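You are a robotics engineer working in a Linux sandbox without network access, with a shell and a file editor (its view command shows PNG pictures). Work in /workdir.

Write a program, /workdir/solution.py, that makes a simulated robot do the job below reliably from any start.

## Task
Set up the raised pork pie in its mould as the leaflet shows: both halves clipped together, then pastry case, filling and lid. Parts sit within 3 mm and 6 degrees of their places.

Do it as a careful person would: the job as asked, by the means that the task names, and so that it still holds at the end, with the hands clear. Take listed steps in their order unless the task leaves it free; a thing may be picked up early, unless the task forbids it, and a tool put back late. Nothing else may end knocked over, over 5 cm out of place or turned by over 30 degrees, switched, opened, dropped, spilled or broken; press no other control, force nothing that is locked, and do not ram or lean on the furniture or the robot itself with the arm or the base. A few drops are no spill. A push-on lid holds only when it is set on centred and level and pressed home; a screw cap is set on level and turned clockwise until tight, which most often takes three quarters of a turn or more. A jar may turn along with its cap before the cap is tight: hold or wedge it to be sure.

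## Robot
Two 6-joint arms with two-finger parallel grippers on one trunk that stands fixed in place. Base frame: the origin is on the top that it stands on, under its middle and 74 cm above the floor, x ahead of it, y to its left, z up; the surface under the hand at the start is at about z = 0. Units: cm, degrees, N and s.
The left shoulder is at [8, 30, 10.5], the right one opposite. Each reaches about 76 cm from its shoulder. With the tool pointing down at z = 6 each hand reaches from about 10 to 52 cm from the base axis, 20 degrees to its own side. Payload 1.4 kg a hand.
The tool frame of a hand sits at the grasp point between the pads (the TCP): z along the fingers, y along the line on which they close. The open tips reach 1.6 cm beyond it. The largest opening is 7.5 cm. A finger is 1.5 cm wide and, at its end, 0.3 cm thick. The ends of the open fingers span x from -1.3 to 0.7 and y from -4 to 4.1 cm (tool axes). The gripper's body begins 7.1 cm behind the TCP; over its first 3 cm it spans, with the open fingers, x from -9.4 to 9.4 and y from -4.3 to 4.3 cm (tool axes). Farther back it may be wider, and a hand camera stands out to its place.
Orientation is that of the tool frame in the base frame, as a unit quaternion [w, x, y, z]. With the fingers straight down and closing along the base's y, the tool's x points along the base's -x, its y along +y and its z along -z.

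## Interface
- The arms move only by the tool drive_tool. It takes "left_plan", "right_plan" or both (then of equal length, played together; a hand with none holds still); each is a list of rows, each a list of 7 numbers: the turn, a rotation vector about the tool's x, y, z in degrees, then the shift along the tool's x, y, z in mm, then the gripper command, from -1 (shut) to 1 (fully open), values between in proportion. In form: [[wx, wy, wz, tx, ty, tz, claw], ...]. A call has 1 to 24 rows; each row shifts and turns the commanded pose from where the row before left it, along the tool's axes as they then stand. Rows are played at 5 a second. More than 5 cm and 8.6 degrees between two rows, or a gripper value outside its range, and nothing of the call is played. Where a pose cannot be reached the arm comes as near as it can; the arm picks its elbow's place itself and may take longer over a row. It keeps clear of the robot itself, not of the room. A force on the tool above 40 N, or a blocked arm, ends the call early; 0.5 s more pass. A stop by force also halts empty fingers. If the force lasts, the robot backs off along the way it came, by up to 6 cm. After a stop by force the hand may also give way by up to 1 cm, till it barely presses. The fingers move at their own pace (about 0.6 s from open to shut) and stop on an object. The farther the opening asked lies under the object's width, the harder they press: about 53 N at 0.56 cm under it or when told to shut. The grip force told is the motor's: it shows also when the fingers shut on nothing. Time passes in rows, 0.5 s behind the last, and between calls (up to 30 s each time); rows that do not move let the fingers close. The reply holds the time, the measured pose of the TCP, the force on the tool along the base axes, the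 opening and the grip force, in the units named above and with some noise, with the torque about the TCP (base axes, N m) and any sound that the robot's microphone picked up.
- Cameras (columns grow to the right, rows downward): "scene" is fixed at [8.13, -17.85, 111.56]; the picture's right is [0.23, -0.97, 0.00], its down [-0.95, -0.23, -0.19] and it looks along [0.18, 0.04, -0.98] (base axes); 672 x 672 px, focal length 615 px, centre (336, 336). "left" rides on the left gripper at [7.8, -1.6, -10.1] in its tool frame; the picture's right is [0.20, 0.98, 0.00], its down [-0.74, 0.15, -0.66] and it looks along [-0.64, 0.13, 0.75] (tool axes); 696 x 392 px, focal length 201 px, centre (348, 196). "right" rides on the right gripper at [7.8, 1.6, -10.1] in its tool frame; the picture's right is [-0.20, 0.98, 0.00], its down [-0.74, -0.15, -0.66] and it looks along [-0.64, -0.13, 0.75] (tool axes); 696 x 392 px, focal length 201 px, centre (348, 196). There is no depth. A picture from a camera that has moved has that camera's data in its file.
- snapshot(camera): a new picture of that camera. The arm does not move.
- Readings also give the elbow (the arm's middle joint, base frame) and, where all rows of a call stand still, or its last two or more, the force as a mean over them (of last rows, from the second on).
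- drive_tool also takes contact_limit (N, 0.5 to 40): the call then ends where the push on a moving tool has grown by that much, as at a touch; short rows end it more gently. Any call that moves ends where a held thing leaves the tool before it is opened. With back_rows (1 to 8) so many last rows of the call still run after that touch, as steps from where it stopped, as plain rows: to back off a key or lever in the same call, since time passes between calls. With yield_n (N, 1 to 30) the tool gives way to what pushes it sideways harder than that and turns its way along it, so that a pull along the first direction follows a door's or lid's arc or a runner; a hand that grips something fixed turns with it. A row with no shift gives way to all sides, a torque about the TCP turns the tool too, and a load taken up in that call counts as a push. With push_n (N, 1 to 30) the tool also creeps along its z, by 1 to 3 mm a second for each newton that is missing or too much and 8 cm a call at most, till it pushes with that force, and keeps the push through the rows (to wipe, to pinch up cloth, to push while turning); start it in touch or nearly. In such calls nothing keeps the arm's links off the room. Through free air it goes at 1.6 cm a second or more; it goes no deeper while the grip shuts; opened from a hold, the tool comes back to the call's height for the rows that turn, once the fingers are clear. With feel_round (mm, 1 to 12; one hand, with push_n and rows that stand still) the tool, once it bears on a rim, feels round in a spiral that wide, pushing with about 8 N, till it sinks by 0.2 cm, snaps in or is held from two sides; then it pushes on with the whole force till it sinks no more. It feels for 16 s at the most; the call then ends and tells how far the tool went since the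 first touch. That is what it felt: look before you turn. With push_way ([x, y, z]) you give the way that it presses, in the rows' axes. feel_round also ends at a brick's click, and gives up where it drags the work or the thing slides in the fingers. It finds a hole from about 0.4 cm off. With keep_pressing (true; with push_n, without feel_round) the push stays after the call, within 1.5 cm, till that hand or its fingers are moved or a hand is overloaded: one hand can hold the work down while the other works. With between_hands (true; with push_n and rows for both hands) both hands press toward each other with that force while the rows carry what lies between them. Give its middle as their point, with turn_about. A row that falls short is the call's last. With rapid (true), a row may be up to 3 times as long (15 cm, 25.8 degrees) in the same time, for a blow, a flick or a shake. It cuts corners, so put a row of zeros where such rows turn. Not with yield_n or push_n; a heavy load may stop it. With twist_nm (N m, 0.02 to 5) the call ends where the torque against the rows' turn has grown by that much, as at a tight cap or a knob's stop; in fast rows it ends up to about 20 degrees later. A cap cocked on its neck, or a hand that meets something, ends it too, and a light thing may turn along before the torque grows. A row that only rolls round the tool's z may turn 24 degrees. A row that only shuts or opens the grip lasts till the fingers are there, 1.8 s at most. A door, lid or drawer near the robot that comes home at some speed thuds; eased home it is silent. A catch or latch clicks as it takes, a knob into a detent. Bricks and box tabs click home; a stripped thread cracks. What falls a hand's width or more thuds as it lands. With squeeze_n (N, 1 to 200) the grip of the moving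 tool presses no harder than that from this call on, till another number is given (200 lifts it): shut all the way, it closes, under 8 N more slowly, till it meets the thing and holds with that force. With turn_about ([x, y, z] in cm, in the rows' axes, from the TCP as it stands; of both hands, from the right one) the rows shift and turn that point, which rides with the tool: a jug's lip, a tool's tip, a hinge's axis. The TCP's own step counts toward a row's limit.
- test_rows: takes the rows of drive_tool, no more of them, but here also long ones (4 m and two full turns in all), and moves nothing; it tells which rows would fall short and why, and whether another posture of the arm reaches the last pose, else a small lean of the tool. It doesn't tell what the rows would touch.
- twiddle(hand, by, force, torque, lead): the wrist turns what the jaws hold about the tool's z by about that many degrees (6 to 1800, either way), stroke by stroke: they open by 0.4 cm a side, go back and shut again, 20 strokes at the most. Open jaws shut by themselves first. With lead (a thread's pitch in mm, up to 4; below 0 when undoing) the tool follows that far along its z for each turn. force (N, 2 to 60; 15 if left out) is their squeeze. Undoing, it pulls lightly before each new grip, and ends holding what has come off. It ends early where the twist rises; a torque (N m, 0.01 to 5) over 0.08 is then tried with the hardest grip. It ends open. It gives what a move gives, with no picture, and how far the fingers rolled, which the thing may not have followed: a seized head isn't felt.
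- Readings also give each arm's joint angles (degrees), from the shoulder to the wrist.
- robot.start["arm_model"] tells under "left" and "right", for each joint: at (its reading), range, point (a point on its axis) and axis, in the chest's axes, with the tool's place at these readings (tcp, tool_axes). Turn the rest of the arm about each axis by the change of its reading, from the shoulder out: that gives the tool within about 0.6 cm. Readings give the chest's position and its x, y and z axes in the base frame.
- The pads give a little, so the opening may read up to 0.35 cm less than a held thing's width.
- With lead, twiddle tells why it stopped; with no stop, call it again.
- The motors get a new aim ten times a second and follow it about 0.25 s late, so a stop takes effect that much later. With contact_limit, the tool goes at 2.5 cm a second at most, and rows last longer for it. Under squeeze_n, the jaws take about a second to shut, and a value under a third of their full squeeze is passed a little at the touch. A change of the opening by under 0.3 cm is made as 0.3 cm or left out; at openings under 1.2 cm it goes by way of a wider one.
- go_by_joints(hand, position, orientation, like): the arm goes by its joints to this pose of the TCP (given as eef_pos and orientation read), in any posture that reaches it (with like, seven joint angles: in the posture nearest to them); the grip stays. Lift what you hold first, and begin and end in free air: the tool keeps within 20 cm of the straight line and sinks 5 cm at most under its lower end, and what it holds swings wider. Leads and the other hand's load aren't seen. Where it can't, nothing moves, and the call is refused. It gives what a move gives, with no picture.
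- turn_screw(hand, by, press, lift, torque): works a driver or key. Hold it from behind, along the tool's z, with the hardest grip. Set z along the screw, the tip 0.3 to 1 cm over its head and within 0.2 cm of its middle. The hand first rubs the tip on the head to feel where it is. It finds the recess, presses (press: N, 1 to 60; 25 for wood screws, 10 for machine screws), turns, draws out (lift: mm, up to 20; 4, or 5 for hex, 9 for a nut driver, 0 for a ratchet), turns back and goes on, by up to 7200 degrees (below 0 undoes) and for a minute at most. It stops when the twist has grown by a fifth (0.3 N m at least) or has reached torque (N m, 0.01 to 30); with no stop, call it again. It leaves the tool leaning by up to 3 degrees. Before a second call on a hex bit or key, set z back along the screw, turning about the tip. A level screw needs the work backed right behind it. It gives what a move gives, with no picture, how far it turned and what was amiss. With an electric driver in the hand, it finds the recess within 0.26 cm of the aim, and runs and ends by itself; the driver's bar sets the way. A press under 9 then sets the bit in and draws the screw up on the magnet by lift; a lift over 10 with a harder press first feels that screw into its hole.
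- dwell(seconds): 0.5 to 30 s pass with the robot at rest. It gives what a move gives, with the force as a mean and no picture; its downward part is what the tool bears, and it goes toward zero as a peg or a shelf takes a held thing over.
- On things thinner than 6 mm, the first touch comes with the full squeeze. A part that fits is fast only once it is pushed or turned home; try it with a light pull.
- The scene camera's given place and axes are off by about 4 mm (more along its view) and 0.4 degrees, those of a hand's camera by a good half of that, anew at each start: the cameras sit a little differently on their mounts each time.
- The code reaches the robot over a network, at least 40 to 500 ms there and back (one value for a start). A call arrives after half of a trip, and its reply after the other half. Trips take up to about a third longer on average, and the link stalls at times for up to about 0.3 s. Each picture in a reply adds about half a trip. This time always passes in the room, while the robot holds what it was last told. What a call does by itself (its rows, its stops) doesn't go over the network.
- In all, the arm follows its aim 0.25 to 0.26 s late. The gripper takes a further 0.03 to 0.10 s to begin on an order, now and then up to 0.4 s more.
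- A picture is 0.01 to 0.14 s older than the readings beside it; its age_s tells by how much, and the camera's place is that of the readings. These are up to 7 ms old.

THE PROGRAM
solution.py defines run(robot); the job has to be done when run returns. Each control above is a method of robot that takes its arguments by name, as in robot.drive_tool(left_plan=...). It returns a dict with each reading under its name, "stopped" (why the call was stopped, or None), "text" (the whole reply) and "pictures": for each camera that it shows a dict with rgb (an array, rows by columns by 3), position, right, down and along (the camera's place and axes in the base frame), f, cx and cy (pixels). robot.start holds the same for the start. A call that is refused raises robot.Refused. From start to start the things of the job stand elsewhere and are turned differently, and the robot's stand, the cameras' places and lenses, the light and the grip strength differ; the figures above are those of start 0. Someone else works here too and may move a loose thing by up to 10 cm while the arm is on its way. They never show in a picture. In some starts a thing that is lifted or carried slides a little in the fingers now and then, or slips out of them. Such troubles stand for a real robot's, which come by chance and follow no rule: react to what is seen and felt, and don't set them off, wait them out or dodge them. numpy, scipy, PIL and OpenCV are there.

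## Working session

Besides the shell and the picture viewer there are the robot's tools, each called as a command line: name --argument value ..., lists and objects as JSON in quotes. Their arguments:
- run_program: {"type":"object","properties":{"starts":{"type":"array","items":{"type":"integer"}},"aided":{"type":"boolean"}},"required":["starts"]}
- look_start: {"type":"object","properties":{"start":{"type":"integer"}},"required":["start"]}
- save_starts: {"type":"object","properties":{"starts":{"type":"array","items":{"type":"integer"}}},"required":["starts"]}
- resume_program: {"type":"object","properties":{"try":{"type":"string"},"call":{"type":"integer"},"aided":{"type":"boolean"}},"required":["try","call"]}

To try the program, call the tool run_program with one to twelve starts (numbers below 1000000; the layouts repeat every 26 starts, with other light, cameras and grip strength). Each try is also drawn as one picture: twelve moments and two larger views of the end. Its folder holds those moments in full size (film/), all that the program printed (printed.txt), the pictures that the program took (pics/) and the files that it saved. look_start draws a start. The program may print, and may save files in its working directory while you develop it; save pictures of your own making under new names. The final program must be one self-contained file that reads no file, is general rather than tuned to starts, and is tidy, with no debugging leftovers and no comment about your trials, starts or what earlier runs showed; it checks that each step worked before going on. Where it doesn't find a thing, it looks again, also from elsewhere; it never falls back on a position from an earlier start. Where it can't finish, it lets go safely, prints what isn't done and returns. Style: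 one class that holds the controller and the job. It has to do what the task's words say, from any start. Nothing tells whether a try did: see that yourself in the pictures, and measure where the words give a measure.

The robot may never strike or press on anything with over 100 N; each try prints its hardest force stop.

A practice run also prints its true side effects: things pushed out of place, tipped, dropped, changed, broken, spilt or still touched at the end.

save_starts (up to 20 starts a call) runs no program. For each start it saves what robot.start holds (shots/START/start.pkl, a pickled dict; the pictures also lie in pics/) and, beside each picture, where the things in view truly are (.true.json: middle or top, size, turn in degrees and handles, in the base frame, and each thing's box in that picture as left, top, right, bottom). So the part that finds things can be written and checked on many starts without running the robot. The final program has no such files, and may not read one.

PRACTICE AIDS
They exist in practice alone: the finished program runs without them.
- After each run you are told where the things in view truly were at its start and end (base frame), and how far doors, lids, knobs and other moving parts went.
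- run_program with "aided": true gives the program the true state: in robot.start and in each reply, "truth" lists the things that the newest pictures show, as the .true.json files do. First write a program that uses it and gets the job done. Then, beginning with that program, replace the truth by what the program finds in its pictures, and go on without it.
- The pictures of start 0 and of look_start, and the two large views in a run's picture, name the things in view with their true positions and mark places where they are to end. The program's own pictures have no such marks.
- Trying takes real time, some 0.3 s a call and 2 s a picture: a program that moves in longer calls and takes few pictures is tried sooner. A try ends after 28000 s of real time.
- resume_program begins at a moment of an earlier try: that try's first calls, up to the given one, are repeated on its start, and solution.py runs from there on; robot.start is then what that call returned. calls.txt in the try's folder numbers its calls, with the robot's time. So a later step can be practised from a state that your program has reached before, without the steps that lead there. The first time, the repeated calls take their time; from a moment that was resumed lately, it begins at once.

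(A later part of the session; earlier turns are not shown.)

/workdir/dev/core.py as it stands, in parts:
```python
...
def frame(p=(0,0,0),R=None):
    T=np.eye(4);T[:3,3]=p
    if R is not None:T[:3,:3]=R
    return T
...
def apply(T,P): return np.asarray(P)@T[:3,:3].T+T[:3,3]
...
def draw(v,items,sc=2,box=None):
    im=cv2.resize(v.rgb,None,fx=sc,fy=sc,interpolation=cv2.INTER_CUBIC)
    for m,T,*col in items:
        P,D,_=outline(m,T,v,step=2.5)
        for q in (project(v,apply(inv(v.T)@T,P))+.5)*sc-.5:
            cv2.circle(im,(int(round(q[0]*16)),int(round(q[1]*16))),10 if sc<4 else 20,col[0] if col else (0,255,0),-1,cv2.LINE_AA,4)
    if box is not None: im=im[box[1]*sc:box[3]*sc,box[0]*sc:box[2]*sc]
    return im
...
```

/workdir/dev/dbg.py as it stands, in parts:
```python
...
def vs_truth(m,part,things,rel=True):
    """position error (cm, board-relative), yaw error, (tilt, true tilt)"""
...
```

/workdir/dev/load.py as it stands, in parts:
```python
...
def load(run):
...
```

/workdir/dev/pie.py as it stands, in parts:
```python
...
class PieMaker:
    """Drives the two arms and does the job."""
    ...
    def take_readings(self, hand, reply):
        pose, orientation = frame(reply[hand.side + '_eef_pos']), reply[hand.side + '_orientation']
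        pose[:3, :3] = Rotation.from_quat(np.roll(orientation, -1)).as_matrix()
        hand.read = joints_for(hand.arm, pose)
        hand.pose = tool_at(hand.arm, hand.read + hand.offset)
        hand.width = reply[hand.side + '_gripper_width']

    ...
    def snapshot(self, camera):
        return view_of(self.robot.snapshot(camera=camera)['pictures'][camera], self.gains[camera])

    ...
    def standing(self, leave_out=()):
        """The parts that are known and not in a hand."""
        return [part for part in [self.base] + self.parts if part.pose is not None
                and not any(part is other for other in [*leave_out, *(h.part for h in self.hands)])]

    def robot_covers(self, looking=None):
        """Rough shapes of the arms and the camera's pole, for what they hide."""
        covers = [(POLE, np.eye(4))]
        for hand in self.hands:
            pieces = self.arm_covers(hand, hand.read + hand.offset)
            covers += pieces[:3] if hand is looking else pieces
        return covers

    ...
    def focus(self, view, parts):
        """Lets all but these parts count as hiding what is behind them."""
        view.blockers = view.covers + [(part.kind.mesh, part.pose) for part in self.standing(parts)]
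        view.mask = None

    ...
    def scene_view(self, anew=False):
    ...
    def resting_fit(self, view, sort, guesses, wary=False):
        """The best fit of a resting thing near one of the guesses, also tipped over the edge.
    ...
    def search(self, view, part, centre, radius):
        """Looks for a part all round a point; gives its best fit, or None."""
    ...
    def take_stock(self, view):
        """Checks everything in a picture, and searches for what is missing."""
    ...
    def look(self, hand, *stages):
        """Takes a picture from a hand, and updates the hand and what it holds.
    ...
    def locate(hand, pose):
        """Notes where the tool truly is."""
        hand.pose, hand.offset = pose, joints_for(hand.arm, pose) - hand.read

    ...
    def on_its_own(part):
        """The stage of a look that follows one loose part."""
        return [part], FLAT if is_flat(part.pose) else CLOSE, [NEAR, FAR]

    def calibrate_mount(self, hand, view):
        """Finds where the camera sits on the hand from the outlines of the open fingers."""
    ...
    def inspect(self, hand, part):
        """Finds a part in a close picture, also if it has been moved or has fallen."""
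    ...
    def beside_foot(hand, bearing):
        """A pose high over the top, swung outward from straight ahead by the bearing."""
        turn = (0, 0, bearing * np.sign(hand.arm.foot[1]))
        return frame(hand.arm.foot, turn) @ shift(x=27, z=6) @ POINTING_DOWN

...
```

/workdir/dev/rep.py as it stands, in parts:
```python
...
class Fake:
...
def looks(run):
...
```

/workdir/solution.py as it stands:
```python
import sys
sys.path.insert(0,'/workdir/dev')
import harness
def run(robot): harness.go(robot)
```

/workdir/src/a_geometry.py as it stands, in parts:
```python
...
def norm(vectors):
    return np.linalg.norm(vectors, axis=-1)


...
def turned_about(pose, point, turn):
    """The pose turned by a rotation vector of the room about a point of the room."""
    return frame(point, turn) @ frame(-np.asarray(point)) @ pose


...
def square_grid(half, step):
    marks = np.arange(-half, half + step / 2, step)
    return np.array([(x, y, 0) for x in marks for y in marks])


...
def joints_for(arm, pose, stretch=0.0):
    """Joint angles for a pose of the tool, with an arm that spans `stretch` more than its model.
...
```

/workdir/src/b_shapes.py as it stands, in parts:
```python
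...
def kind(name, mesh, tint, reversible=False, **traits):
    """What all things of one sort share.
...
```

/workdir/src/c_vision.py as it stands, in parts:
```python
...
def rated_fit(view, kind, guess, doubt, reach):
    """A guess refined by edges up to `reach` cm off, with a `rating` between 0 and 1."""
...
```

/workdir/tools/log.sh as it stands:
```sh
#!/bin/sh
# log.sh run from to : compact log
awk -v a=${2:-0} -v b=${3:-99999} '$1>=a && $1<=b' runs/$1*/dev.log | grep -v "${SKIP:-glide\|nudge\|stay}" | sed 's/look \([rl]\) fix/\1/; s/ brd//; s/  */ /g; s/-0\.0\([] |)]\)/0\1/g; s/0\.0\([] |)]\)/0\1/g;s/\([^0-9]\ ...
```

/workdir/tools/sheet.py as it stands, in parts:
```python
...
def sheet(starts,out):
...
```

```bash
cd /workdir; SKIP="nudge\|stay" tools/log.sh 071_start2013 34 60; echo; SKIP="nudge\|stay" tools/log.sh 071_start245 32 52
```

```text
 36 r .06 .88 held .49 at [.05 .00 .66|-.7 -.3 .5] e(0 -.1 -.1 0 1/1) Fz-.7 base .68/.6[.05 -.02 -.1] base .68/.6[.05 -.02 -.1]
 38 fingers 1.45 -> 1.45 0 N
 39 glide r 1 [ 32. -23. 11.] miss [.1 .03 .17]
 40 r .06 .84 base .68/.7[.04 -.03 .1] e(0 0 -.1 0 0/0)
 40 inspect half .53 [.11 -.03 1.81|0 .1 .4] e(.1 -.1 0 0 0/0)
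 40 SEATED half True s.43 .06 .4 [.07 .01 .30|0 0 .4] TRUE hal(0 -.05 0 0/0)
 43 glide r 3 [-11. -51. 17.] miss [ .02 -.08 .04]
 44 stock
 44 take half right 10.2 [-.68 3.20 4.58|0 -10 0] [ 19. 22. 92. 64. -10. -76.]
 47 glide r 3 [ 41. -19. 12.] miss [-.03 -.03 .06]
 48 r .35 .82
 48 inspect half .40 [-3.64 15.45 1.50|0 0 -176.2] e(-.1 .1 0 -0 0/0)
 48 take half right 10.2 [-.68 3.20 4.58|0 -10 0] [ 19. 22. 92. 63. -10. -74.]
 49 glide r 1 [ 41. -19. 9.] miss [-.08 .07 -.13]
 50 r .15 .78 half .37/.8[-3.54 15.43 -176.1] e(-.1 0 0 -0 0/0)
 51 glide r 1 [ 41. -19. 6.] miss [-.01 .06 -.08]
 52 r .04 .78 half .39/.8[-3.53 15.47 -176.7] e(-.1 0 0 -1 0/0)
 53 r .01 .79 half .39/.8[-3.54 15.47 -176.7] e(-.1 0 0 -1 0/0)
 54 fingers 0 -> .3 53.0 N
 55 glide r 1 [ 41. -19. 9.] miss [-. .05 -.42]
 56 r .02 .83 held .41 at [-3.64 15.54 2.60|-.2 1.7 -176.5] e(-.1 .1 .1 -3 1/1) Fz-1.5
 58 glide r 3 [ 24. -23. 13.] miss [-.03 .06 . ]
 59 r .20 .87 held .34 at [.09 -1.12 6.55|-1.8 -1.5 -178.8] e(0 .1 .1 -3 1/0) Fz-.6 base .75/.6[-.07 -.01 .2] base .75/.6[-.07 -.01 .2] half .46/.6[.08 .00 .5]
 60 glide r 1 [ 25. -23. 7.] miss [-.23 .16 -.04]

 32 r .10 .91 held .57 at [.20 .07 .37|-.2 -1.0 .2] e(0 0 0 0 1/1) Fz-1.9 base .76/.7[-.03 -.02 -.1] base .76/.7[-.03 -.02 -.1]
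 34 fingers 1.46 -> 1.45 .1 N
 35 glide r 1 [ 33. -23. 10.] miss [.2 .01 .19]
 36 r .10 .91 base .79/.7[-.04 -.04 0] e(0 0 -.1 -0 0/0)
 36 inspect half .71 [.15 .01 1.79|0 0 .2] e(.1 -.1 0 0 0/0)
 36 SEATED half True s.61 .18 .3 [.19 .05 .30|.1 -.1 .2] TRUE hal(.1 -.05 0 0/0)
 39 glide r 3 [-11. -51. 16.] miss [ .2 -.05 .12]
 40 stock
 40 take half right 10.2 [-.68 3.20 4.58|0 -10 0] [ 18. 23. 90. 64. -10. -76.]
 43 glide r 3 [ 42. -20. 12.] miss [ .02 -.28 -.09]
 44 r .41 .88
 44 inspect half .58 [-3.60 15.43 1.50|0 0 -176.1] e(-.1 .1 0 -0 0/0)
 44 take half right 10.2 [-.68 3.20 4.58|0 -10 0] [ 19. 23. 90. 64. -10. -75.]
 45 glide r 1 [ 42. -19. 9.] miss [-.03 -.18 -.3 ]
 46 r .09 .83 half .58/.8[-3.48 15.46 -176.6] e(-.1 0 0 -1 0/0)
 47 glide r 1 [ 42. -20. 6.] miss [ .03 -.11 .08]
 48 r .09 .78 half .57/.8[-3.44 15.48 -176.9] e(-.1 0 0 -1 0/0)
 49 r .01 .77 half .56/.8[-3.45 15.48 -176.9] e(-.1 0 0 -1 0/0)
 50 fingers 0 -> .24 52.8 N
 51 glide r 1 [ 42. -20. 9.] miss [ .1 .06 -.31]
 52 r .04 .87 held .59 at [-3.61 15.66 2.44|.1 .8 -176.4] e(0 .1 -.3 1 0/1) Fz-.6 SLID[.04 -.00 .25|0 0 0]
```

```bash
cd /workdir/dev; cat > t_alt.py <<'EOF'
"""t_alt.py RUN calls.. : all candidate fits of the next loose part in a look"""
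from rep import *
run=sys.argv[1];cs=[int(a) for a in sys.argv[2:]];ims=[]
for c,m,h,v,T,s in looks(run):
    if c not in cs:continue
    part=min([p for p in m.parts if p.pose is not None and not p.placed],key=lambda p:norm((p.pose-h.pose)[:2,3]));k=part.kind
    v.covers=m.robot_covers(looking=h);m.focus(v,[part])
    first=m.resting_fit(v,k,[part.pose])
    def askew():
        middle=apply(first.pose,k.mesh.middle)
        starts=[frame(a+UP)@turned_about(first.pose,middle,t) for a in square_grid(1.5,1.5) for t in square_grid(18,18)]
        for doubt,reach,count in((ASKEW,.9,16),(ASKEW,.7,5),(LOOSE,.4,1)):
            fits=sorted((rated_fit(v,k,s,doubt,reach) for s in starts),key=lambda f:-f.rating);starts=[f.pose for f in fits[:count]]
        return fits[0]
    for name,f in(('rest',lambda:first),('s3',lambda:m.search(v,part,part.pose[:3,3],3)),('loose',lambda:rated_fit(v,k,part.pose,LOOSE,.6)),('s12',lambda:m.search(v,part,part.pose[:3,3],12)),('askew',askew)):
        r=f();e=vs_truth(m,Record(kind=k,pose=r.pose),T);print(c,name,'%.2f sup %.2f shown %.2f'%(r.rating,r.support,r.shown),e)
        if name in('rest','askew'):ims.append(draw(Record(**{**vars(v),'mask':None}),[(k.mesh,r.pose)],3,(220,70,460,260),f'{c} {name}'))
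sheet(ims,2,'/tmp/a.png')
EOF
export OMP_NUM_THREADS=1; python3 t_alt.py 071_start2013 48 50
```

```text
48 rest 0.40 sup 0.40 shown 1.00 (array([-0.1 ,  0.02,  0.  ]), 0.08148797214749948, (0, 0))
48 s3 0.40 sup 0.40 shown 0.94 (array([-0.09,  0.02, -0.  ]), 0.1910642203645807, (0, 0))
48 loose 0.44 sup 0.44 shown 0.95 (array([-0.13, -0.03,  0.16]), -0.19693647356046995, (1, 0))
48 s12 0.40 sup 0.40 shown 0.95 (array([-0.13,  0.11,  0.  ]), -0.308985990760533, (0, 0))
48 askew 0.45 sup 0.45 shown 0.94 (array([-0.11, -0.03,  0.24]), -0.007156008359629595, (2, 0))
50 rest 0.37 sup 0.37 shown 0.85 (array([-0.12,  0.03,  0.  ]), -0.09099225997420035, (0, 0))
50 s3 0.35 sup 0.35 shown 0.72 (array([0.06, 0.04, 0.  ]), -2.583800151320645, (0, 0))
50 loose 0.37 sup 0.37 shown 0.73 (array([-0.05,  0.09,  0.11]), -1.240351870740085, (3, 0))
50 s12 0.35 sup 0.35 shown 0.72 (array([0.06, 0.04, 0.  ]), -2.5838001522627394, (0, 0))
50 askew 0.40 sup 0.40 shown 0.65 (array([ 0.56,  0.6 , -0.01]), 1.4967316443486993, (13, 0))
```

View /tmp/a.png

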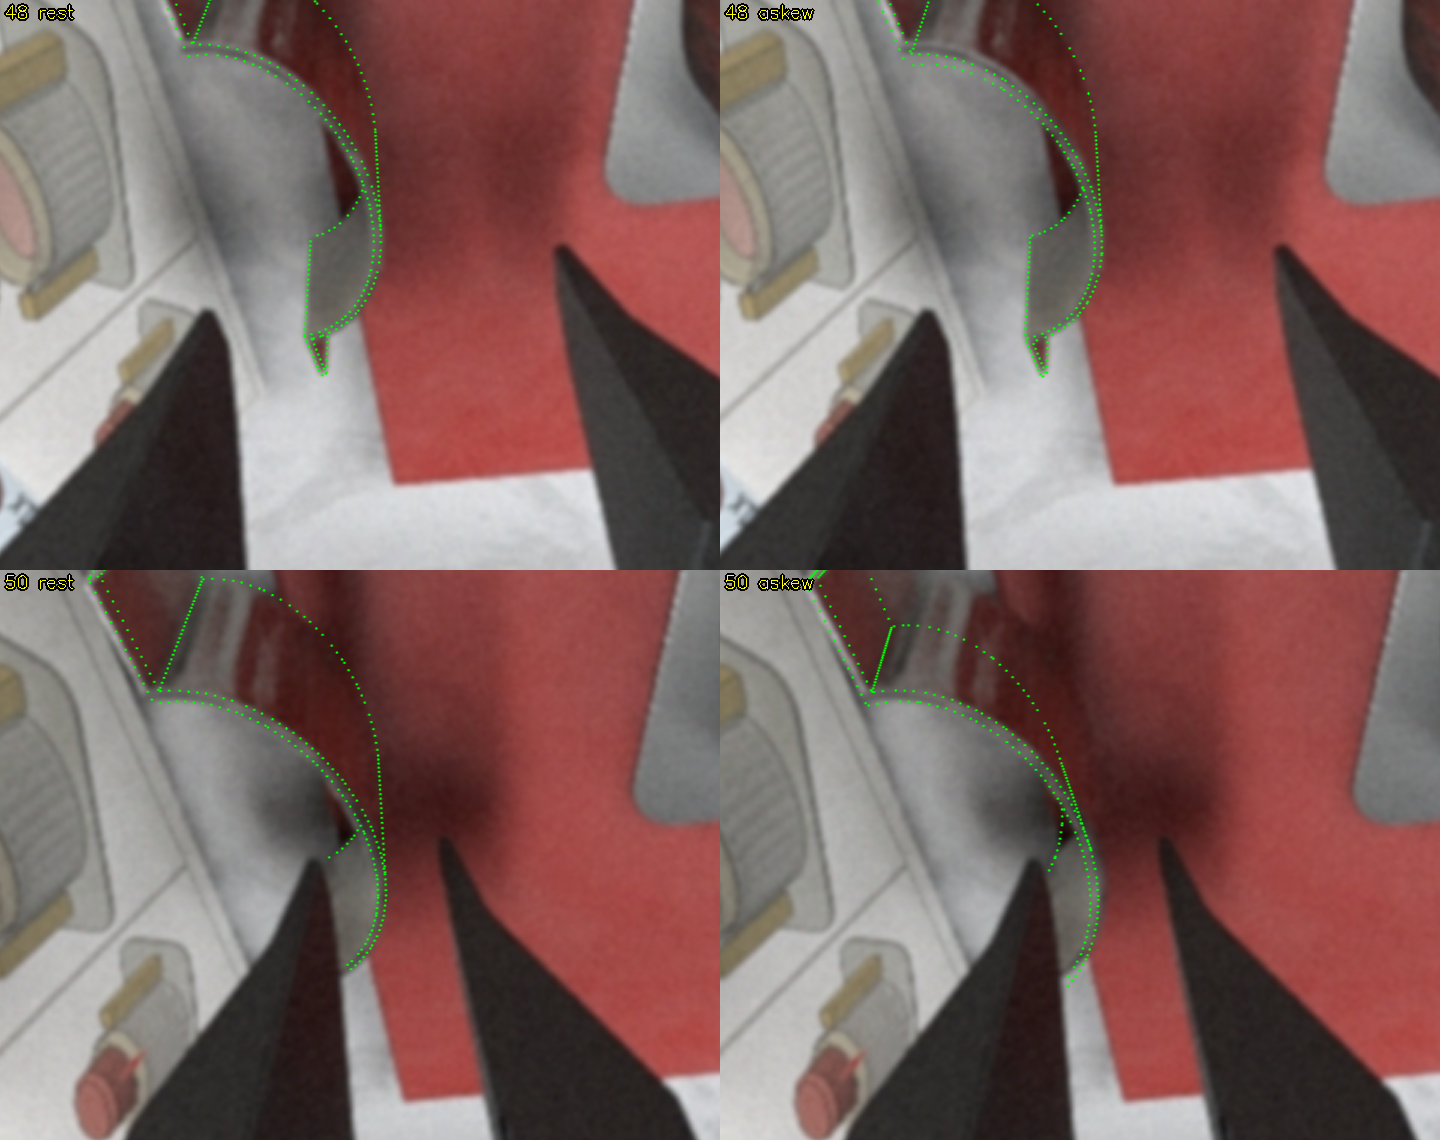

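```bash
cd /workdir; cat > dev/x_dump.py <<'EOF'
import pickle
def run(robot):
    pickle.dump((robot.start, robot.dwell(seconds=0.5)), open('dump.pkl', 'wb'))
EOF
cp dev/x_dump.py solution.py
```

```text
(no output)
```

resume_program --try "061_start2013" --call 73 --aided true

```text
start 2013: the program ran to its end; ended at 220 s after 1 calls; force stops 0; side effects: none; picture: runs/072_start2013/film.png
truly, at the start (base frame, cm): mould half middle [27.2, -3.0, 4.1], turned -90.0 degrees; mould half middle [42.9, -18.6, 4.1], turned 95.0 degrees; mould clip middle [19.5, -9.0, 4.3], turned -90.0 degrees; mould clip middle [19.5, -35.0, 4.3], turned -90.0 degrees; pastry case middle [38.2, -38.2, 4.3], turned 165.0 degrees; pork filling middle [15.7, -42.1, 3.6], turned 149.0 degrees; pastry lid middle [28.5, -42.0, 3.7], turned -90.0 degrees; mould base middle [29.0, -22.0, 1.9], turned -90.0 degrees; red prep board middle [29.0, -22.0, 1.8], turned -90.0 degrees
truly, at the end (base frame, cm): mould half middle [30.6, -22.1, 4.4], turned -92.0 degrees; mould half middle [42.9, -18.6, 4.1], turned 95.0 degrees; mould clip middle [19.5, -9.0, 4.3], turned -90.0 degrees; pastry case middle [38.2, -38.2, 4.3], turned 165.0 degrees; pork filling middle [15.7, -42.1, 3.6], turned 149.0 degrees; pastry lid middle [28.5, -42.0, 3.7], turned -90.0 degrees; mould base middle [28.9, -22.0, 1.9], turned -90.0 degrees; red prep board middle [29.0, -22.0, 1.8], turned -90.0 degrees; pork pie leaflet middle [57.3, -24.9, 13.3], turned -93.0 degrees
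```

resume_program --try "061_start2013" --call 75 --aided true

```text
start 2013: the program ran to its end; ended at 228 s after 1 calls; force stops 0; side effects: none; picture: runs/073_start2013/film.png
truly, at the start (base frame, cm): mould half middle [27.2, -3.0, 4.1], turned -90.0 degrees; mould half middle [42.9, -18.6, 4.1], turned 95.0 degrees; mould clip middle [19.5, -9.0, 4.3], turned -90.0 degrees; mould clip middle [19.5, -35.0, 4.3], turned -90.0 degrees; pastry case middle [38.2, -38.2, 4.3], turned 165.0 degrees; pork filling middle [15.7, -42.1, 3.6], turned 149.0 degrees; pastry lid middle [28.5, -42.0, 3.7], turned -90.0 degrees; mould base middle [29.0, -22.0, 1.9], turned -90.0 degrees; red prep board middle [29.0, -22.0, 1.8], turned -90.0 degrees
truly, at the end (base frame, cm): mould half middle [30.6, -22.1, 4.4], turned -92.0 degrees; mould half middle [42.9, -18.6, 4.1], turned 95.0 degrees; mould clip middle [19.5, -9.0, 4.3], turned -90.0 degrees; pastry case middle [38.2, -38.2, 4.3], turned 165.0 degrees; pork filling middle [15.7, -42.1, 3.6], turned 149.0 degrees; pastry lid middle [28.5, -42.0, 3.7], turned -90.0 degrees; mould base middle [28.9, -22.0, 1.9], turned -90.0 degrees; red prep board middle [29.0, -22.0, 1.8], turned -90.0 degrees; pork pie leaflet middle [57.3, -24.9, 13.3], turned -93.0 degrees
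```

```bash
cd /workdir/dev; cat > /tmp/t5.py <<'EOF'
import sys;sys.path.insert(0,'/workdir/dev')
from rep import *
for c,m,h,v,T,s in looks('071_start2013'):
    if c==48:break
st,calls=pickle.load(open('/workdir/runs/071_start2013/calls.pkl','rb'))
h.offset=np.zeros(6);true=h.pose;m.take_readings(h,calls[46][2]);m.locate(h,true);off=h.offset.copy();print('offset',off,'read',h.read)
part=m.parts[1];ims=[];p0=part.pose
for run in('072','073'):
    snap,rd=pickle.load(open(f'/workdir/runs/{run}_start2013/dump.pkl','rb'))
    m.robot.snapshot=lambda camera:snap
    m.take_readings(h,rd);print('read',h.read,h.width)
    h.mounts=[1]*5
    if run=='072':v=m.inspect(h,part)
    else:v=m.look(h,m.on_its_own(part))
    print(h.pose[:3,3],h.offset,part.support,vs_truth(m,part,snap['truth']))
    ims.append(draw(Record(**{**vars(v),'mask':None}),[(BOARD,m.board,(0,255,255)),(HALF.mesh,part.pose)],2))
sheet(ims,1,'/tmp/a.png')
EOF
export OMP_NUM_THREADS=1; python3 /tmp/t5.py
```

```text
offset [-0.49  2.08 -2.8   4.3   1.48  0.77] read [ 19.95  18.72  82.07  73.18 -11.17 -76.23]
read [ 19.71  12.77  87.84  71.2  -11.04 -76.03] 7.5
[ 39.35 -19.96  13.09] [-0.56  2.27 -2.76  4.26  1.48  0.74] 0.44646845352150016 (array([-0.1, -0. ,  0. ]), -1.309503919062422, (0, 0))
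read [ 19.85  12.76  94.47  64.33 -10.98 -74.64] 2.58
[ 39.28 -19.86  10.25] [-0.51  2.05 -2.63  4.26  1.48  0.71] 0.4611457019898249 (array([-0.07, -0.05, -0.  ]), -1.2392793756122273, (0, 0))
```

View /tmp/a.png

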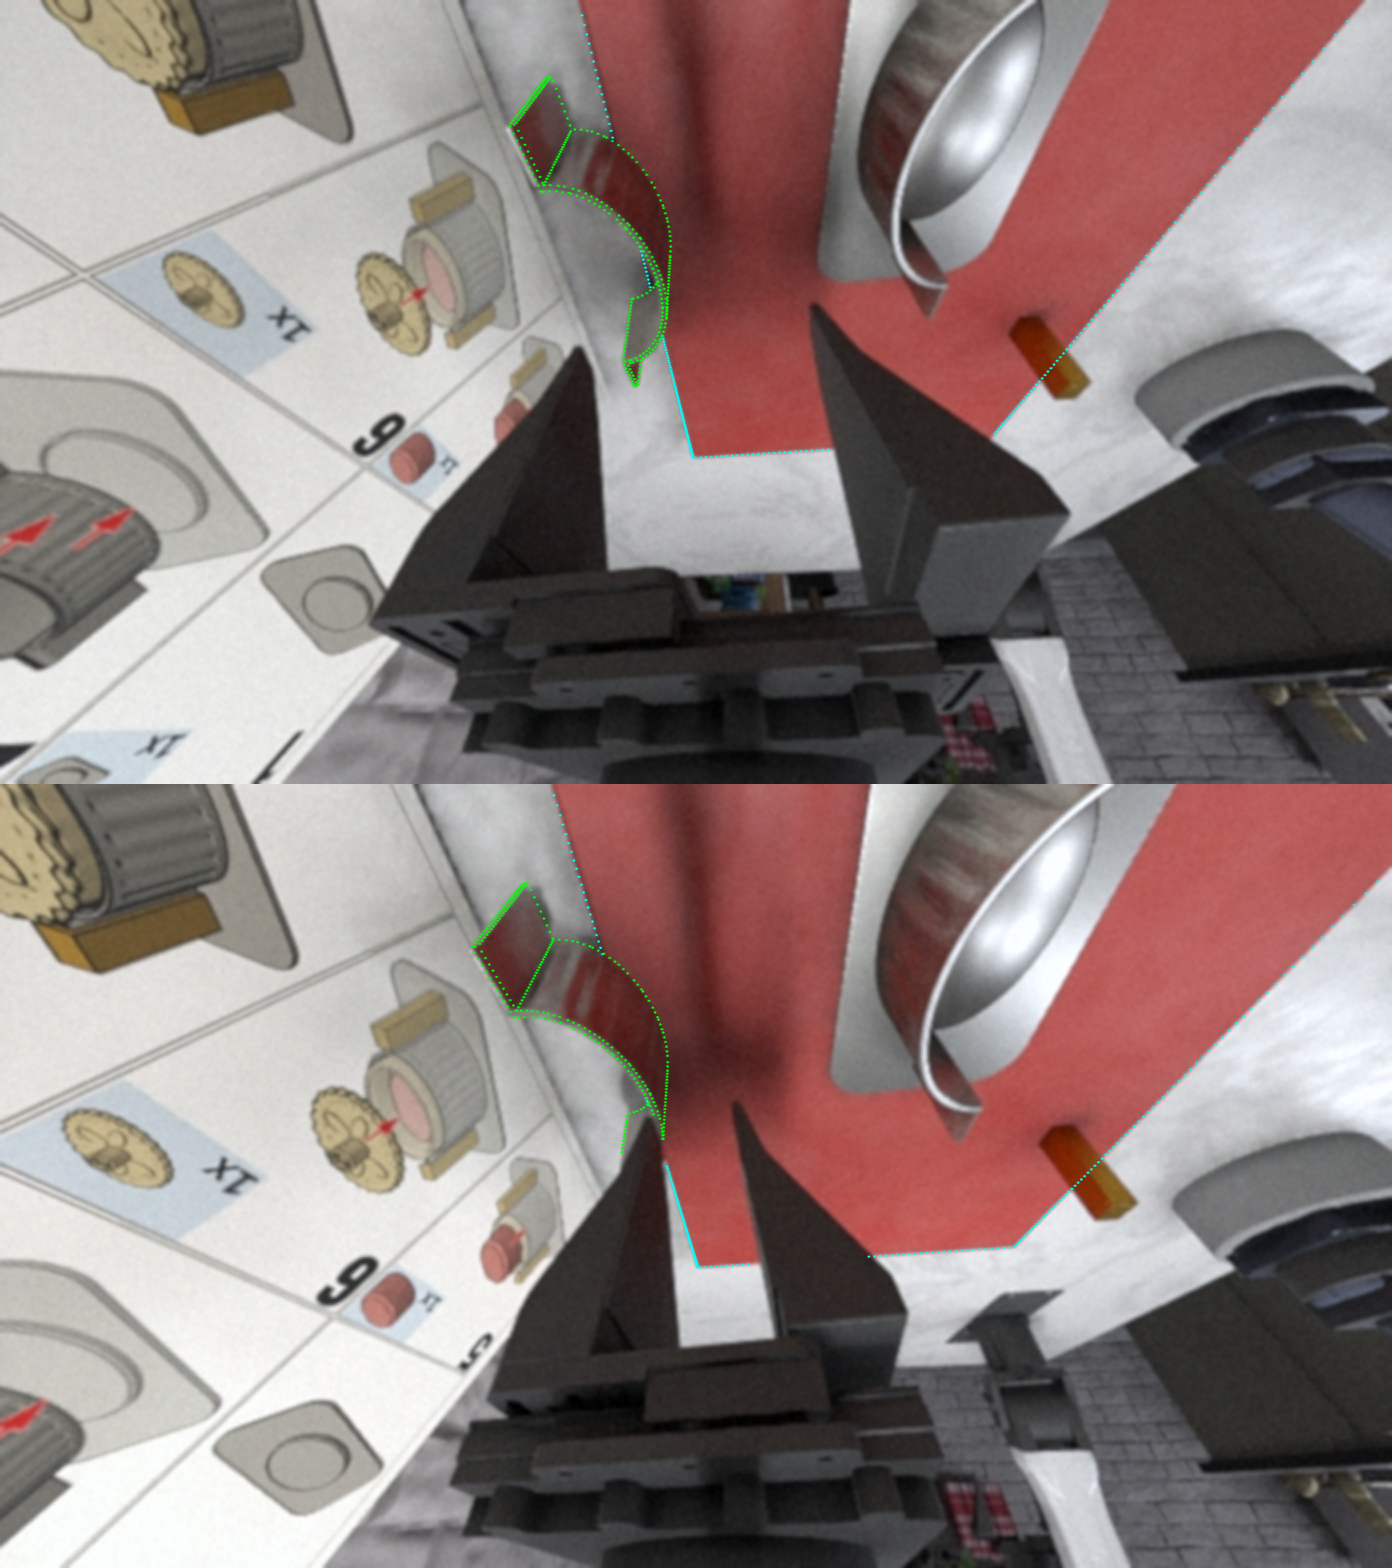

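```bash
cd /workdir; sed -n 1,223p src/a_geometry.py
```

```text
"""Sets up a raised pork pie: two mould halves, two clips, pastry case, filling and lid.

Things are found by laying the outlines of their shapes on the edges in the pictures. Each
picture from a hand also locates that hand over the red board, which corrects the arm's
readings. Lengths are in cm, angles in degrees, and a pose is a 4 x 4 matrix.
"""
import itertools
import math
from types import SimpleNamespace as Record

import cv2
import numpy as np
from scipy.spatial import ConvexHull
from scipy.spatial.transform import Rotation


# ---------------------------------------------------------------- poses

UP = np.array([0, 0, 1.0])


def rot(vector):
    return cv2.Rodrigues(np.radians(np.asarray(vector, float)))[0]


def rotvec(pose):
    return np.degrees(Rotation.from_matrix(pose[:3, :3]).as_rotvec())


def frame(position=(0, 0, 0), turn=None):
    pose = np.eye(4)
    pose[:3, 3] = position
    if turn is not None:
        pose[:3, :3] = rot(turn)
    return pose


def spin(x=0, y=0, z=0):
    return frame(turn=(x, y, z))


def shift(x=0, y=0, z=0):
    return frame((x, y, z))


def inv(pose):
    inverse = np.eye(4)
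    inverse[:3, :3] = pose[:3, :3].T
    inverse[:3, 3] = -pose[:3, :3].T @ pose[:3, 3]
    return inverse


def apply(pose, points):
    return np.asarray(points) @ pose[:3, :3].T + pose[:3, 3]


def norm(vectors):
    return np.linalg.norm(vectors, axis=-1)


def unit(vectors):
    return vectors / (norm(vectors)[..., None] + 1e-12)


def turned_about(pose, point, turn):
    """The pose turned by a rotation vector of the room about a point of the room."""
    return frame(point, turn) @ frame(-np.asarray(point)) @ pose


def swung(pose, point, start, end):
    """The pose turned about a point, so that one direction of the room goes over into another."""
    axis = np.cross(start, end)
    return turned_about(pose, point, unit(axis) * math.degrees(math.atan2(norm(axis), start @ end)))


def apart(first, second):
    """Distance and angle between two poses."""
    step = inv(first) @ second
    return norm(step[:3, 3]), norm(rotvec(step))


def heading(pose):
    return math.degrees(math.atan2(pose[1, 0], pose[0, 0]))


def tilt(pose):
    return math.degrees(math.acos(np.clip(pose[2, 2], -1, 1)))


def levelled(pose, height):
    return frame((*pose[:2, 3], height), (0, 0, heading(pose)))


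def laid_flat(pose, point):
    """The pose turned about a point till the steepest of its axes is vertical."""
    axis = np.abs(pose[2, :3]).argmax()
    return swung(pose, point, pose[:3, axis] * np.sign(pose[2, axis]), UP)


def is_flat(pose):
    return np.abs(pose[2, :3]).max() > math.cos(math.radians(1.5))


def ramp(value, low, high):
    return np.clip((value - low) / (high - low), 0, 1)


def square_grid(half, step):
    marks = np.arange(-half, half + step / 2, step)
    return np.array([(x, y, 0) for x in marks for y in marks])


def eased(length, pace, braking):
    """Shares of a way, in steps up to `pace` long that grow from a creep and shrink to one."""
    for count in itertools.count(2):
        steps = np.minimum(pace, 0.25 * np.minimum(1.7 ** np.arange(count),
                                                   braking ** np.arange(count)[::-1]))
        if steps.sum() >= length:
            return np.cumsum(steps) / steps.sum()


# ---------------------------------------------------------------- arms

# Joints: turret, shoulder, elbow, wrist pitch, wrist side, wrist roll.
JOINT_LOW = np.array([-140, -80, 28, -88, -88, -118.0])
JOINT_HIGH = np.array([140, 110, 170, 88, 88, 118.0])
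FRICTION = np.array([0.27, 0.5, 0.55, 0.35, 0.3, 0.4])  # how far a joint trails its aim
RUN_UP = 0.6  # a joint that sticks makes no turn shorter than this
SHOULDER, WRIST = [1], [3, 4, 5]
POINTING_DOWN = np.diag([-1.0, 1, -1, 1])


def arm_geometry(start, side):
    model = start['arm_model'][side]
    points = np.array(model['point']) + start['chest position']
    tool = frame(np.array(model['tcp']) + start['chest position'])
    tool[:3, :3] = np.array(model['tool_axes']).T
    roll_axis = np.array(model['axis'][6])
    wrist = points[6] + roll_axis * ((points[5] - points[6]) @ roll_axis)
    upper, fore = points[3] - points[1], points[4] - points[3]
    return Record(foot=np.r_[points[0, :2], points[1, 2]], out=norm((points[1] - points[0])[:2]),
                  upper=norm(upper), fore=norm(fore), link=norm(wrist - points[4]),
                  bend=math.degrees(math.acos(unit(upper) @ unit(fore))) - model['at'][3],
                  wrist=apply(inv(tool), wrist), stretch=0.0, bias=np.zeros(6))


def joints_for(arm, pose, stretch=0.0):
    """Joint angles for a pose of the tool, with an arm that spans `stretch` more than its model.

    Out of reach, the elbow comes out past its limit.
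    """
    x, y, z = (pose[:3, :3] @ arm.wrist + pose[:3, 3] - arm.foot).tolist()
    turret = math.atan2(y, x)
    c, s = math.cos(turret), math.sin(turret)
    radial, sideways, up = (np.array([[c, s, 0], [-s, c, 0], [0, 0, 1]]) @ pose[:3, :3]).tolist()
    pitch = (math.atan2(radial[2], up[2]) + 0.5) % math.tau - 0.5
    c, s = math.cos(pitch), math.sin(pitch)
    side = -math.asin(max(-1, min(1, sideways[2])))
    roll = math.atan2(s * up[1] - c * radial[1], c * radial[0] - s * up[0])
    reach, rise = math.hypot(x, y) - arm.out - arm.link * s, z - arm.link * c
    span = math.hypot(reach, rise) - stretch
    fold = (span ** 2 - arm.upper ** 2 - arm.fore ** 2) / (2 * arm.upper * arm.fore)
    fold = math.acos(max(-1, min(1, fold)))
    shoulder = math.atan2(reach, rise) - math.atan2(
        arm.fore * math.sin(fold), arm.upper + arm.fore * math.cos(fold))
    elbow = fold - math.radians(arm.bend)
    return np.degrees([turret, shoulder, elbow, pitch - shoulder - elbow, side, roll])


def links_at(arm, joints):
    """Frames of the upper arm, forearm, wrist link and tool."""
    upper = frame(arm.foot, (0, 0, joints[0])) @ frame((arm.out, 0, 0), (0, joints[1], 0))
    fore = upper @ frame((0, 0, arm.upper), (0, joints[2] + arm.bend, 0))
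    link = fore @ frame((0, 0, arm.fore), (0, joints[3] - arm.bend, 0))
    wrist = link @ frame((0, 0, arm.link), (joints[4], 0, 0)) @ spin(z=joints[5])
    return upper, fore, link, wrist @ frame(-arm.wrist)


def tool_at(arm, joints):
    return links_at(arm, joints)[-1]


def span_at(arm, joints):
    upper, _, link, _ = links_at(arm, joints)
    return norm((link - upper)[:3, 3])


def slack(arm, pose):
    """How far the joint nearest to a limit is from it at this pose, truly or as it will read."""
    joints = np.array([joints_for(arm, pose), joints_for(arm, pose, arm.stretch) - arm.bias])
    return min((joints - JOINT_LOW).min(), (JOINT_HIGH - joints).min())


def within_reach(arm, pose, margin=3):
    """The pose, leaning away from the arm's foot as far as it takes to reach it."""
    turret = math.radians(joints_for(arm, pose)[0])
    axis = np.array([math.sin(turret), -math.cos(turret), 0])
    best, most = pose, -math.inf
    for lean in range(0, 46, 3):
        leaning = turned_about(pose, pose[:3, 3], lean * axis)
        spare = slack(arm, leaning)
        if spare > most + 0.5 or spare >= margin:
            best, most = leaning, spare
        if spare >= margin:
            break
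    return best


def poses_between(arm, start, end, shares):
    """Poses on the way: the tool swings round the arm's foot and turns as the joints do."""
    ends = []
    for pose in (start, end):
        x, y, z = pose[:3, 3] - arm.foot
        ends.append(np.r_[math.atan2(y, x), math.hypot(x, y), z, joints_for(arm, pose)])
    poses = []
    for share in shares:
        bearing, radius, height, *joints = ends[0] + share * (ends[1] - ends[0])
        pose = tool_at(arm, joints)
        pose[:3, 3] = arm.foot + (radius * math.cos(bearing), radius * math.sin(bearing), height)
        poses.append(within_reach(arm, pose, margin=0))
    return poses
```

resume_program --try "061_start2013" --call 65 --aided true

```text
start 2013: the program ran to its end; ended at 190 s after 1 calls; force stops 0; side effects: none; picture: runs/074_start2013/film.png
truly, at the start (base frame, cm): mould half middle [27.2, -3.0, 4.1], turned -90.0 degrees; mould half middle [42.9, -18.6, 4.1], turned 95.0 degrees; mould clip middle [19.5, -9.0, 4.3], turned -90.0 degrees; mould clip middle [19.5, -35.0, 4.3], turned -90.0 degrees; pastry case middle [38.2, -38.2, 4.3], turned 165.0 degrees; pork filling middle [15.7, -42.1, 3.6], turned 149.0 degrees; pastry lid middle [28.5, -42.0, 3.7], turned -90.0 degrees; mould base middle [29.0, -22.0, 1.9], turned -90.0 degrees; red prep board middle [29.0, -22.0, 1.8], turned -90.0 degrees
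truly, at the end (base frame, cm): mould half middle [30.6, -22.1, 4.4], turned -92.0 degrees; mould half middle [42.9, -18.6, 4.1], turned 95.0 degrees; mould clip middle [19.5, -9.0, 4.3], turned -90.0 degrees; mould clip middle [19.5, -35.0, 4.3], turned -90.0 degrees; pastry case middle [38.2, -38.2, 4.3], turned 165.0 degrees; pork filling middle [15.7, -42.1, 3.6], turned 149.0 degrees; pastry lid middle [28.5, -42.0, 3.7], turned -90.0 degrees; mould base middle [28.9, -22.0, 1.9], turned -90.0 degrees; red prep board middle [29.0, -22.0, 1.8], turned -90.0 degrees; pork pie leaflet middle [57.3, -24.9, 13.3], turned -93.0 degrees
```

resume_program --try "061_start2013" --call 69 --aided true

```text
start 2013: the program ran to its end; ended at 206 s after 1 calls; force stops 0; side effects: none; picture: runs/075_start2013/film.png
truly, at the start (base frame, cm): mould half middle [27.2, -3.0, 4.1], turned -90.0 degrees; mould half middle [42.9, -18.6, 4.1], turned 95.0 degrees; mould clip middle [19.5, -9.0, 4.3], turned -90.0 degrees; mould clip middle [19.5, -35.0, 4.3], turned -90.0 degrees; pastry case middle [38.2, -38.2, 4.3], turned 165.0 degrees; pork filling middle [15.7, -42.1, 3.6], turned 149.0 degrees; pastry lid middle [28.5, -42.0, 3.7], turned -90.0 degrees; mould base middle [29.0, -22.0, 1.9], turned -90.0 degrees; red prep board middle [29.0, -22.0, 1.8], turned -90.0 degrees
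truly, at the end (base frame, cm): mould half middle [30.6, -22.1, 4.4], turned -92.0 degrees; mould half middle [42.9, -18.6, 4.1], turned 95.0 degrees; mould clip middle [19.5, -9.0, 4.3], turned -90.0 degrees; mould clip middle [19.5, -35.0, 4.3], turned -90.0 degrees; pastry case middle [38.2, -38.2, 4.3], turned 165.0 degrees; pork filling middle [15.7, -42.1, 3.6], turned 149.0 degrees; pastry lid middle [28.5, -42.0, 3.7], turned -90.0 degrees
```

resume_program --try "061_start2013" --call 7 --aided true

```text
start 2013: the program ran to its end; ended at 21 s after 1 calls; force stops 0; side effects: none; picture: runs/076_start2013/film.png
truly, at the start (base frame, cm): mould half middle [27.2, -3.0, 4.1], turned -90.0 degrees; mould half middle [42.9, -18.6, 4.1], turned 95.0 degrees; mould clip middle [19.5, -9.0, 4.3], turned -90.0 degrees; mould clip middle [19.5, -35.0, 4.3], turned -90.0 degrees; pastry case middle [38.2, -38.2, 4.3], turned 165.0 degrees; pork filling middle [15.7, -42.1, 3.6], turned 149.0 degrees; pastry lid middle [28.5, -42.0, 3.7], turned -90.0 degrees; mould base middle [29.0, -22.0, 1.9], turned -90.0 degrees; red prep board middle [29.0, -22.0, 1.8], turned -90.0 degrees
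truly, at the end (base frame, cm): mould half middle [27.2, -3.0, 4.1], turned -90.0 degrees; mould half middle [42.9, -18.6, 4.1], turned 95.0 degrees; mould clip middle [19.5, -9.0, 4.3], turned -90.0 degrees; mould clip middle [19.5, -35.0, 4.3], turned -90.0 degrees; pastry case middle [38.2, -38.2, 4.3], turned 165.0 degrees; pork filling middle [15.7, -42.1, 3.6], turned 149.0 degrees; pastry lid middle [28.5, -42.0, 3.7], turned -90.0 degrees
```

```bash
cd /workdir/dev; cat > /tmp/t6.py <<'EOF'
import sys;sys.path.insert(0,'/workdir/dev')
from rep import *
st,calls=pickle.load(open('/workdir/runs/071_start2013/calls.pkl','rb'))
m=PieMaker(Fake(st));h=m.hands[0];print(h.given_mount[:3,3],h.mounts);ims=[]
for run in('076','075'):
    snap,rd=pickle.load(open(f'/workdir/runs/{run}_start2013/dump.pkl','rb'))
    m.robot.snapshot=lambda camera:snap
    for q in m.hands:m.take_readings(q,rd)
    v=m.scene_view(anew=run=='076')
    if run=='075':
        p=min(m.parts[:2],key=lambda p:p.pose[0,3]);p.pose=m.base.pose@PLACES[HALF.name];p.placed=True
    m.take_stock(v)
    for p in m.parts[:2]:print(run,vs_truth(m,p,snap['truth']))
    ims.append(draw(Record(**{**vars(v),'mask':None}),[(BOARD,m.board,(0,255,255))]+[(p.kind.mesh,p.pose) for p in m.standing()],3,(200,150,560,420)))
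sheet(ims,1,'/tmp/a.png')
for run in('074','072'):
    snap,rd=pickle.load(open(f'/workdir/runs/{run}_start2013/dump.pkl','rb'));m.robot.snapshot=lambda camera:snap
    m.take_readings(h,rd);m.calibrate_mount(h,m.snapshot('right'));print(h.mounts)
EOF
export OMP_NUM_THREADS=1; python3 /tmp/t6.py
```

```text
[  7.77   1.58 -10.06] [array([ 7.23,  1.54, -9.62])]
076 (array([-0.33,  0.08, -0.  ]), -0.04774983337932781, (0, 0))
076 (array([-0.39, -0.03,  0.  ]), 0.22021643059548524, (0, 0))
075 (array([-0.3 ,  0.19, -0.  ]), 1.9313808033454904, (0, 0))
075 (array([-0.39, -0.03,  0.  ]), 0.22021643059548524, (0, 0))
[array([ 7.23,  1.54, -9.62]), array([ 7.24,  1.53, -9.61])]
[array([ 7.23,  1.54, -9.62]), array([ 7.24,  1.53, -9.61]), array([ 7.23,  1.54, -9.6 ])]
```

View /tmp/a.png

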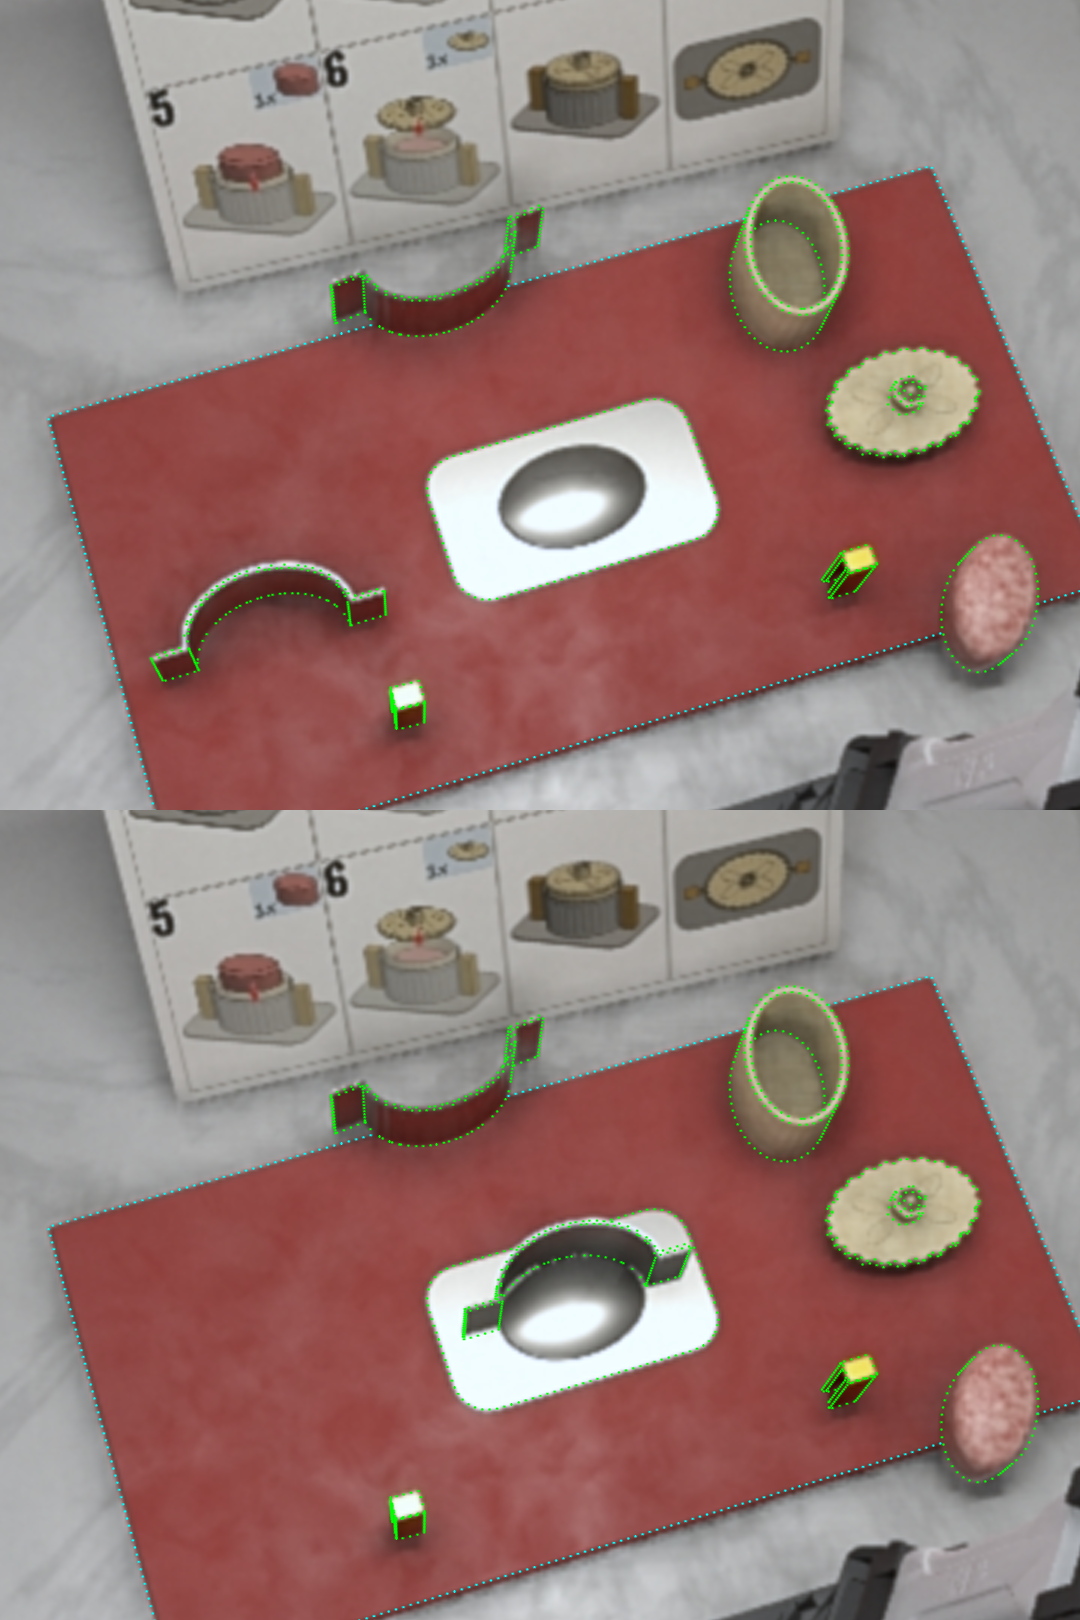

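```bash
cd /workdir/dev; cat > /tmp/t7.py <<'EOF'
import sys;sys.path.insert(0,'/workdir/dev')
from rep import *
st,calls=pickle.load(open('/workdir/runs/071_start2013/calls.pkl','rb'))
m=PieMaker(Fake(st));h=m.hands[0]
for b in BERTHS:print(b,joints_for(h.arm,m.beside_foot(h,b)))
for run in('076','074','075','072','073'):
    snap,rd=pickle.load(open(f'/workdir/runs/{run}_start2013/dump.pkl','rb'));m.take_readings(h,rd);print(run,h.read,h.pose[:3,3])
for i,(n,k,r) in enumerate(calls):
    if n=='drive_tool' and (i<5 or 38<i<52):
        m.take_readings(h,r);print(i+1,h.read,h.pose[:3,3],[l for l in r['text'].split('\n') if not l.startswith(('left_','right_','chest','clock','right joints','left joints'))])
EOF
python3 /tmp/t7.py; cd ..; grep -h "!!" runs/04[3-9]*/dev.log runs/05*/dev.log | sed 's/^ *[0-9]* *//; s/[0-9.]\+/N/g' | sort | uniq -c | sort -rn | head -20
```

```text
100 [-100.      9.82   84.79   85.39   -0.      0.  ]
115 [-115.      9.82   84.79   85.39   -0.      0.  ]
130 [-130.      9.82   84.79   85.39   -0.      0.  ]
076 [-129.93    9.79   84.82   85.39   -0.     -0.09] [-11.33 -50.71  16.51]
074 [ 22.99  -7.73 110.54  69.64 -10.98 -81.83] [ 30.62 -20.78  12.67]
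075 [-130.9     8.77   88.25   79.61   -1.16   -2.36] [-12.28 -51.36  15.32]
072 [ 19.71  12.77  87.84  71.2  -11.04 -76.03] [ 39.73 -19.01  13.21]
073 [ 19.85  12.76  94.47  64.33 -10.98 -74.64] [ 39.69 -18.92  10.3 ]
2 [-116.23   10.72   85.12   81.95   -0.06  -11.03] [ -7.34 -55.22  15.75] []
3 [-129.82    9.7    84.98   85.32   -0.      0.02] [-11.26 -50.72  16.49] []
4 [-129.84    9.75   84.9    85.36   -0.      0.  ] [-11.28 -50.73  16.5 ] []
5 [-129.88    9.63   84.99   85.23   -0.06   -0.04] [-11.29 -50.73  16.51] []
41 [-29.15  -0.25 100.82  71.46  -6.8  -45.53] [ 29.35 -44.36  13.84] []
42 [-108.05    3.87   92.93   76.8    -2.77  -11.32] [ -2.49 -55.87  15.53] []
43 [-130.28    5.88   88.8    81.33   -1.61   -1.56] [-11.12 -50.76  16.48] []
45 [-75.24  10.03  86.58  76.35  -4.96 -27.61] [ 13.25 -59.87  15.21] []
46 [  1.93  16.59  82.87  73.98  -9.86 -66.61] [ 41.77 -29.95  13.19] []
47 [ 19.95  18.72  82.07  73.18 -11.17 -76.23] [ 41.3  -18.24  12.31] []
49 [ 19.92  18.77  89.23  65.84 -11.1  -74.87] [ 41.25 -18.28   9.13] []
51 [ 19.73  19.62  95.07  58.93 -11.12 -75.03] [ 41.37 -18.36   6.09] []
      1 !! right hand out of reach, approached as far as the arm can: row N (row N: the arm would meet the robot's body; short by N cm and N degrees)
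```

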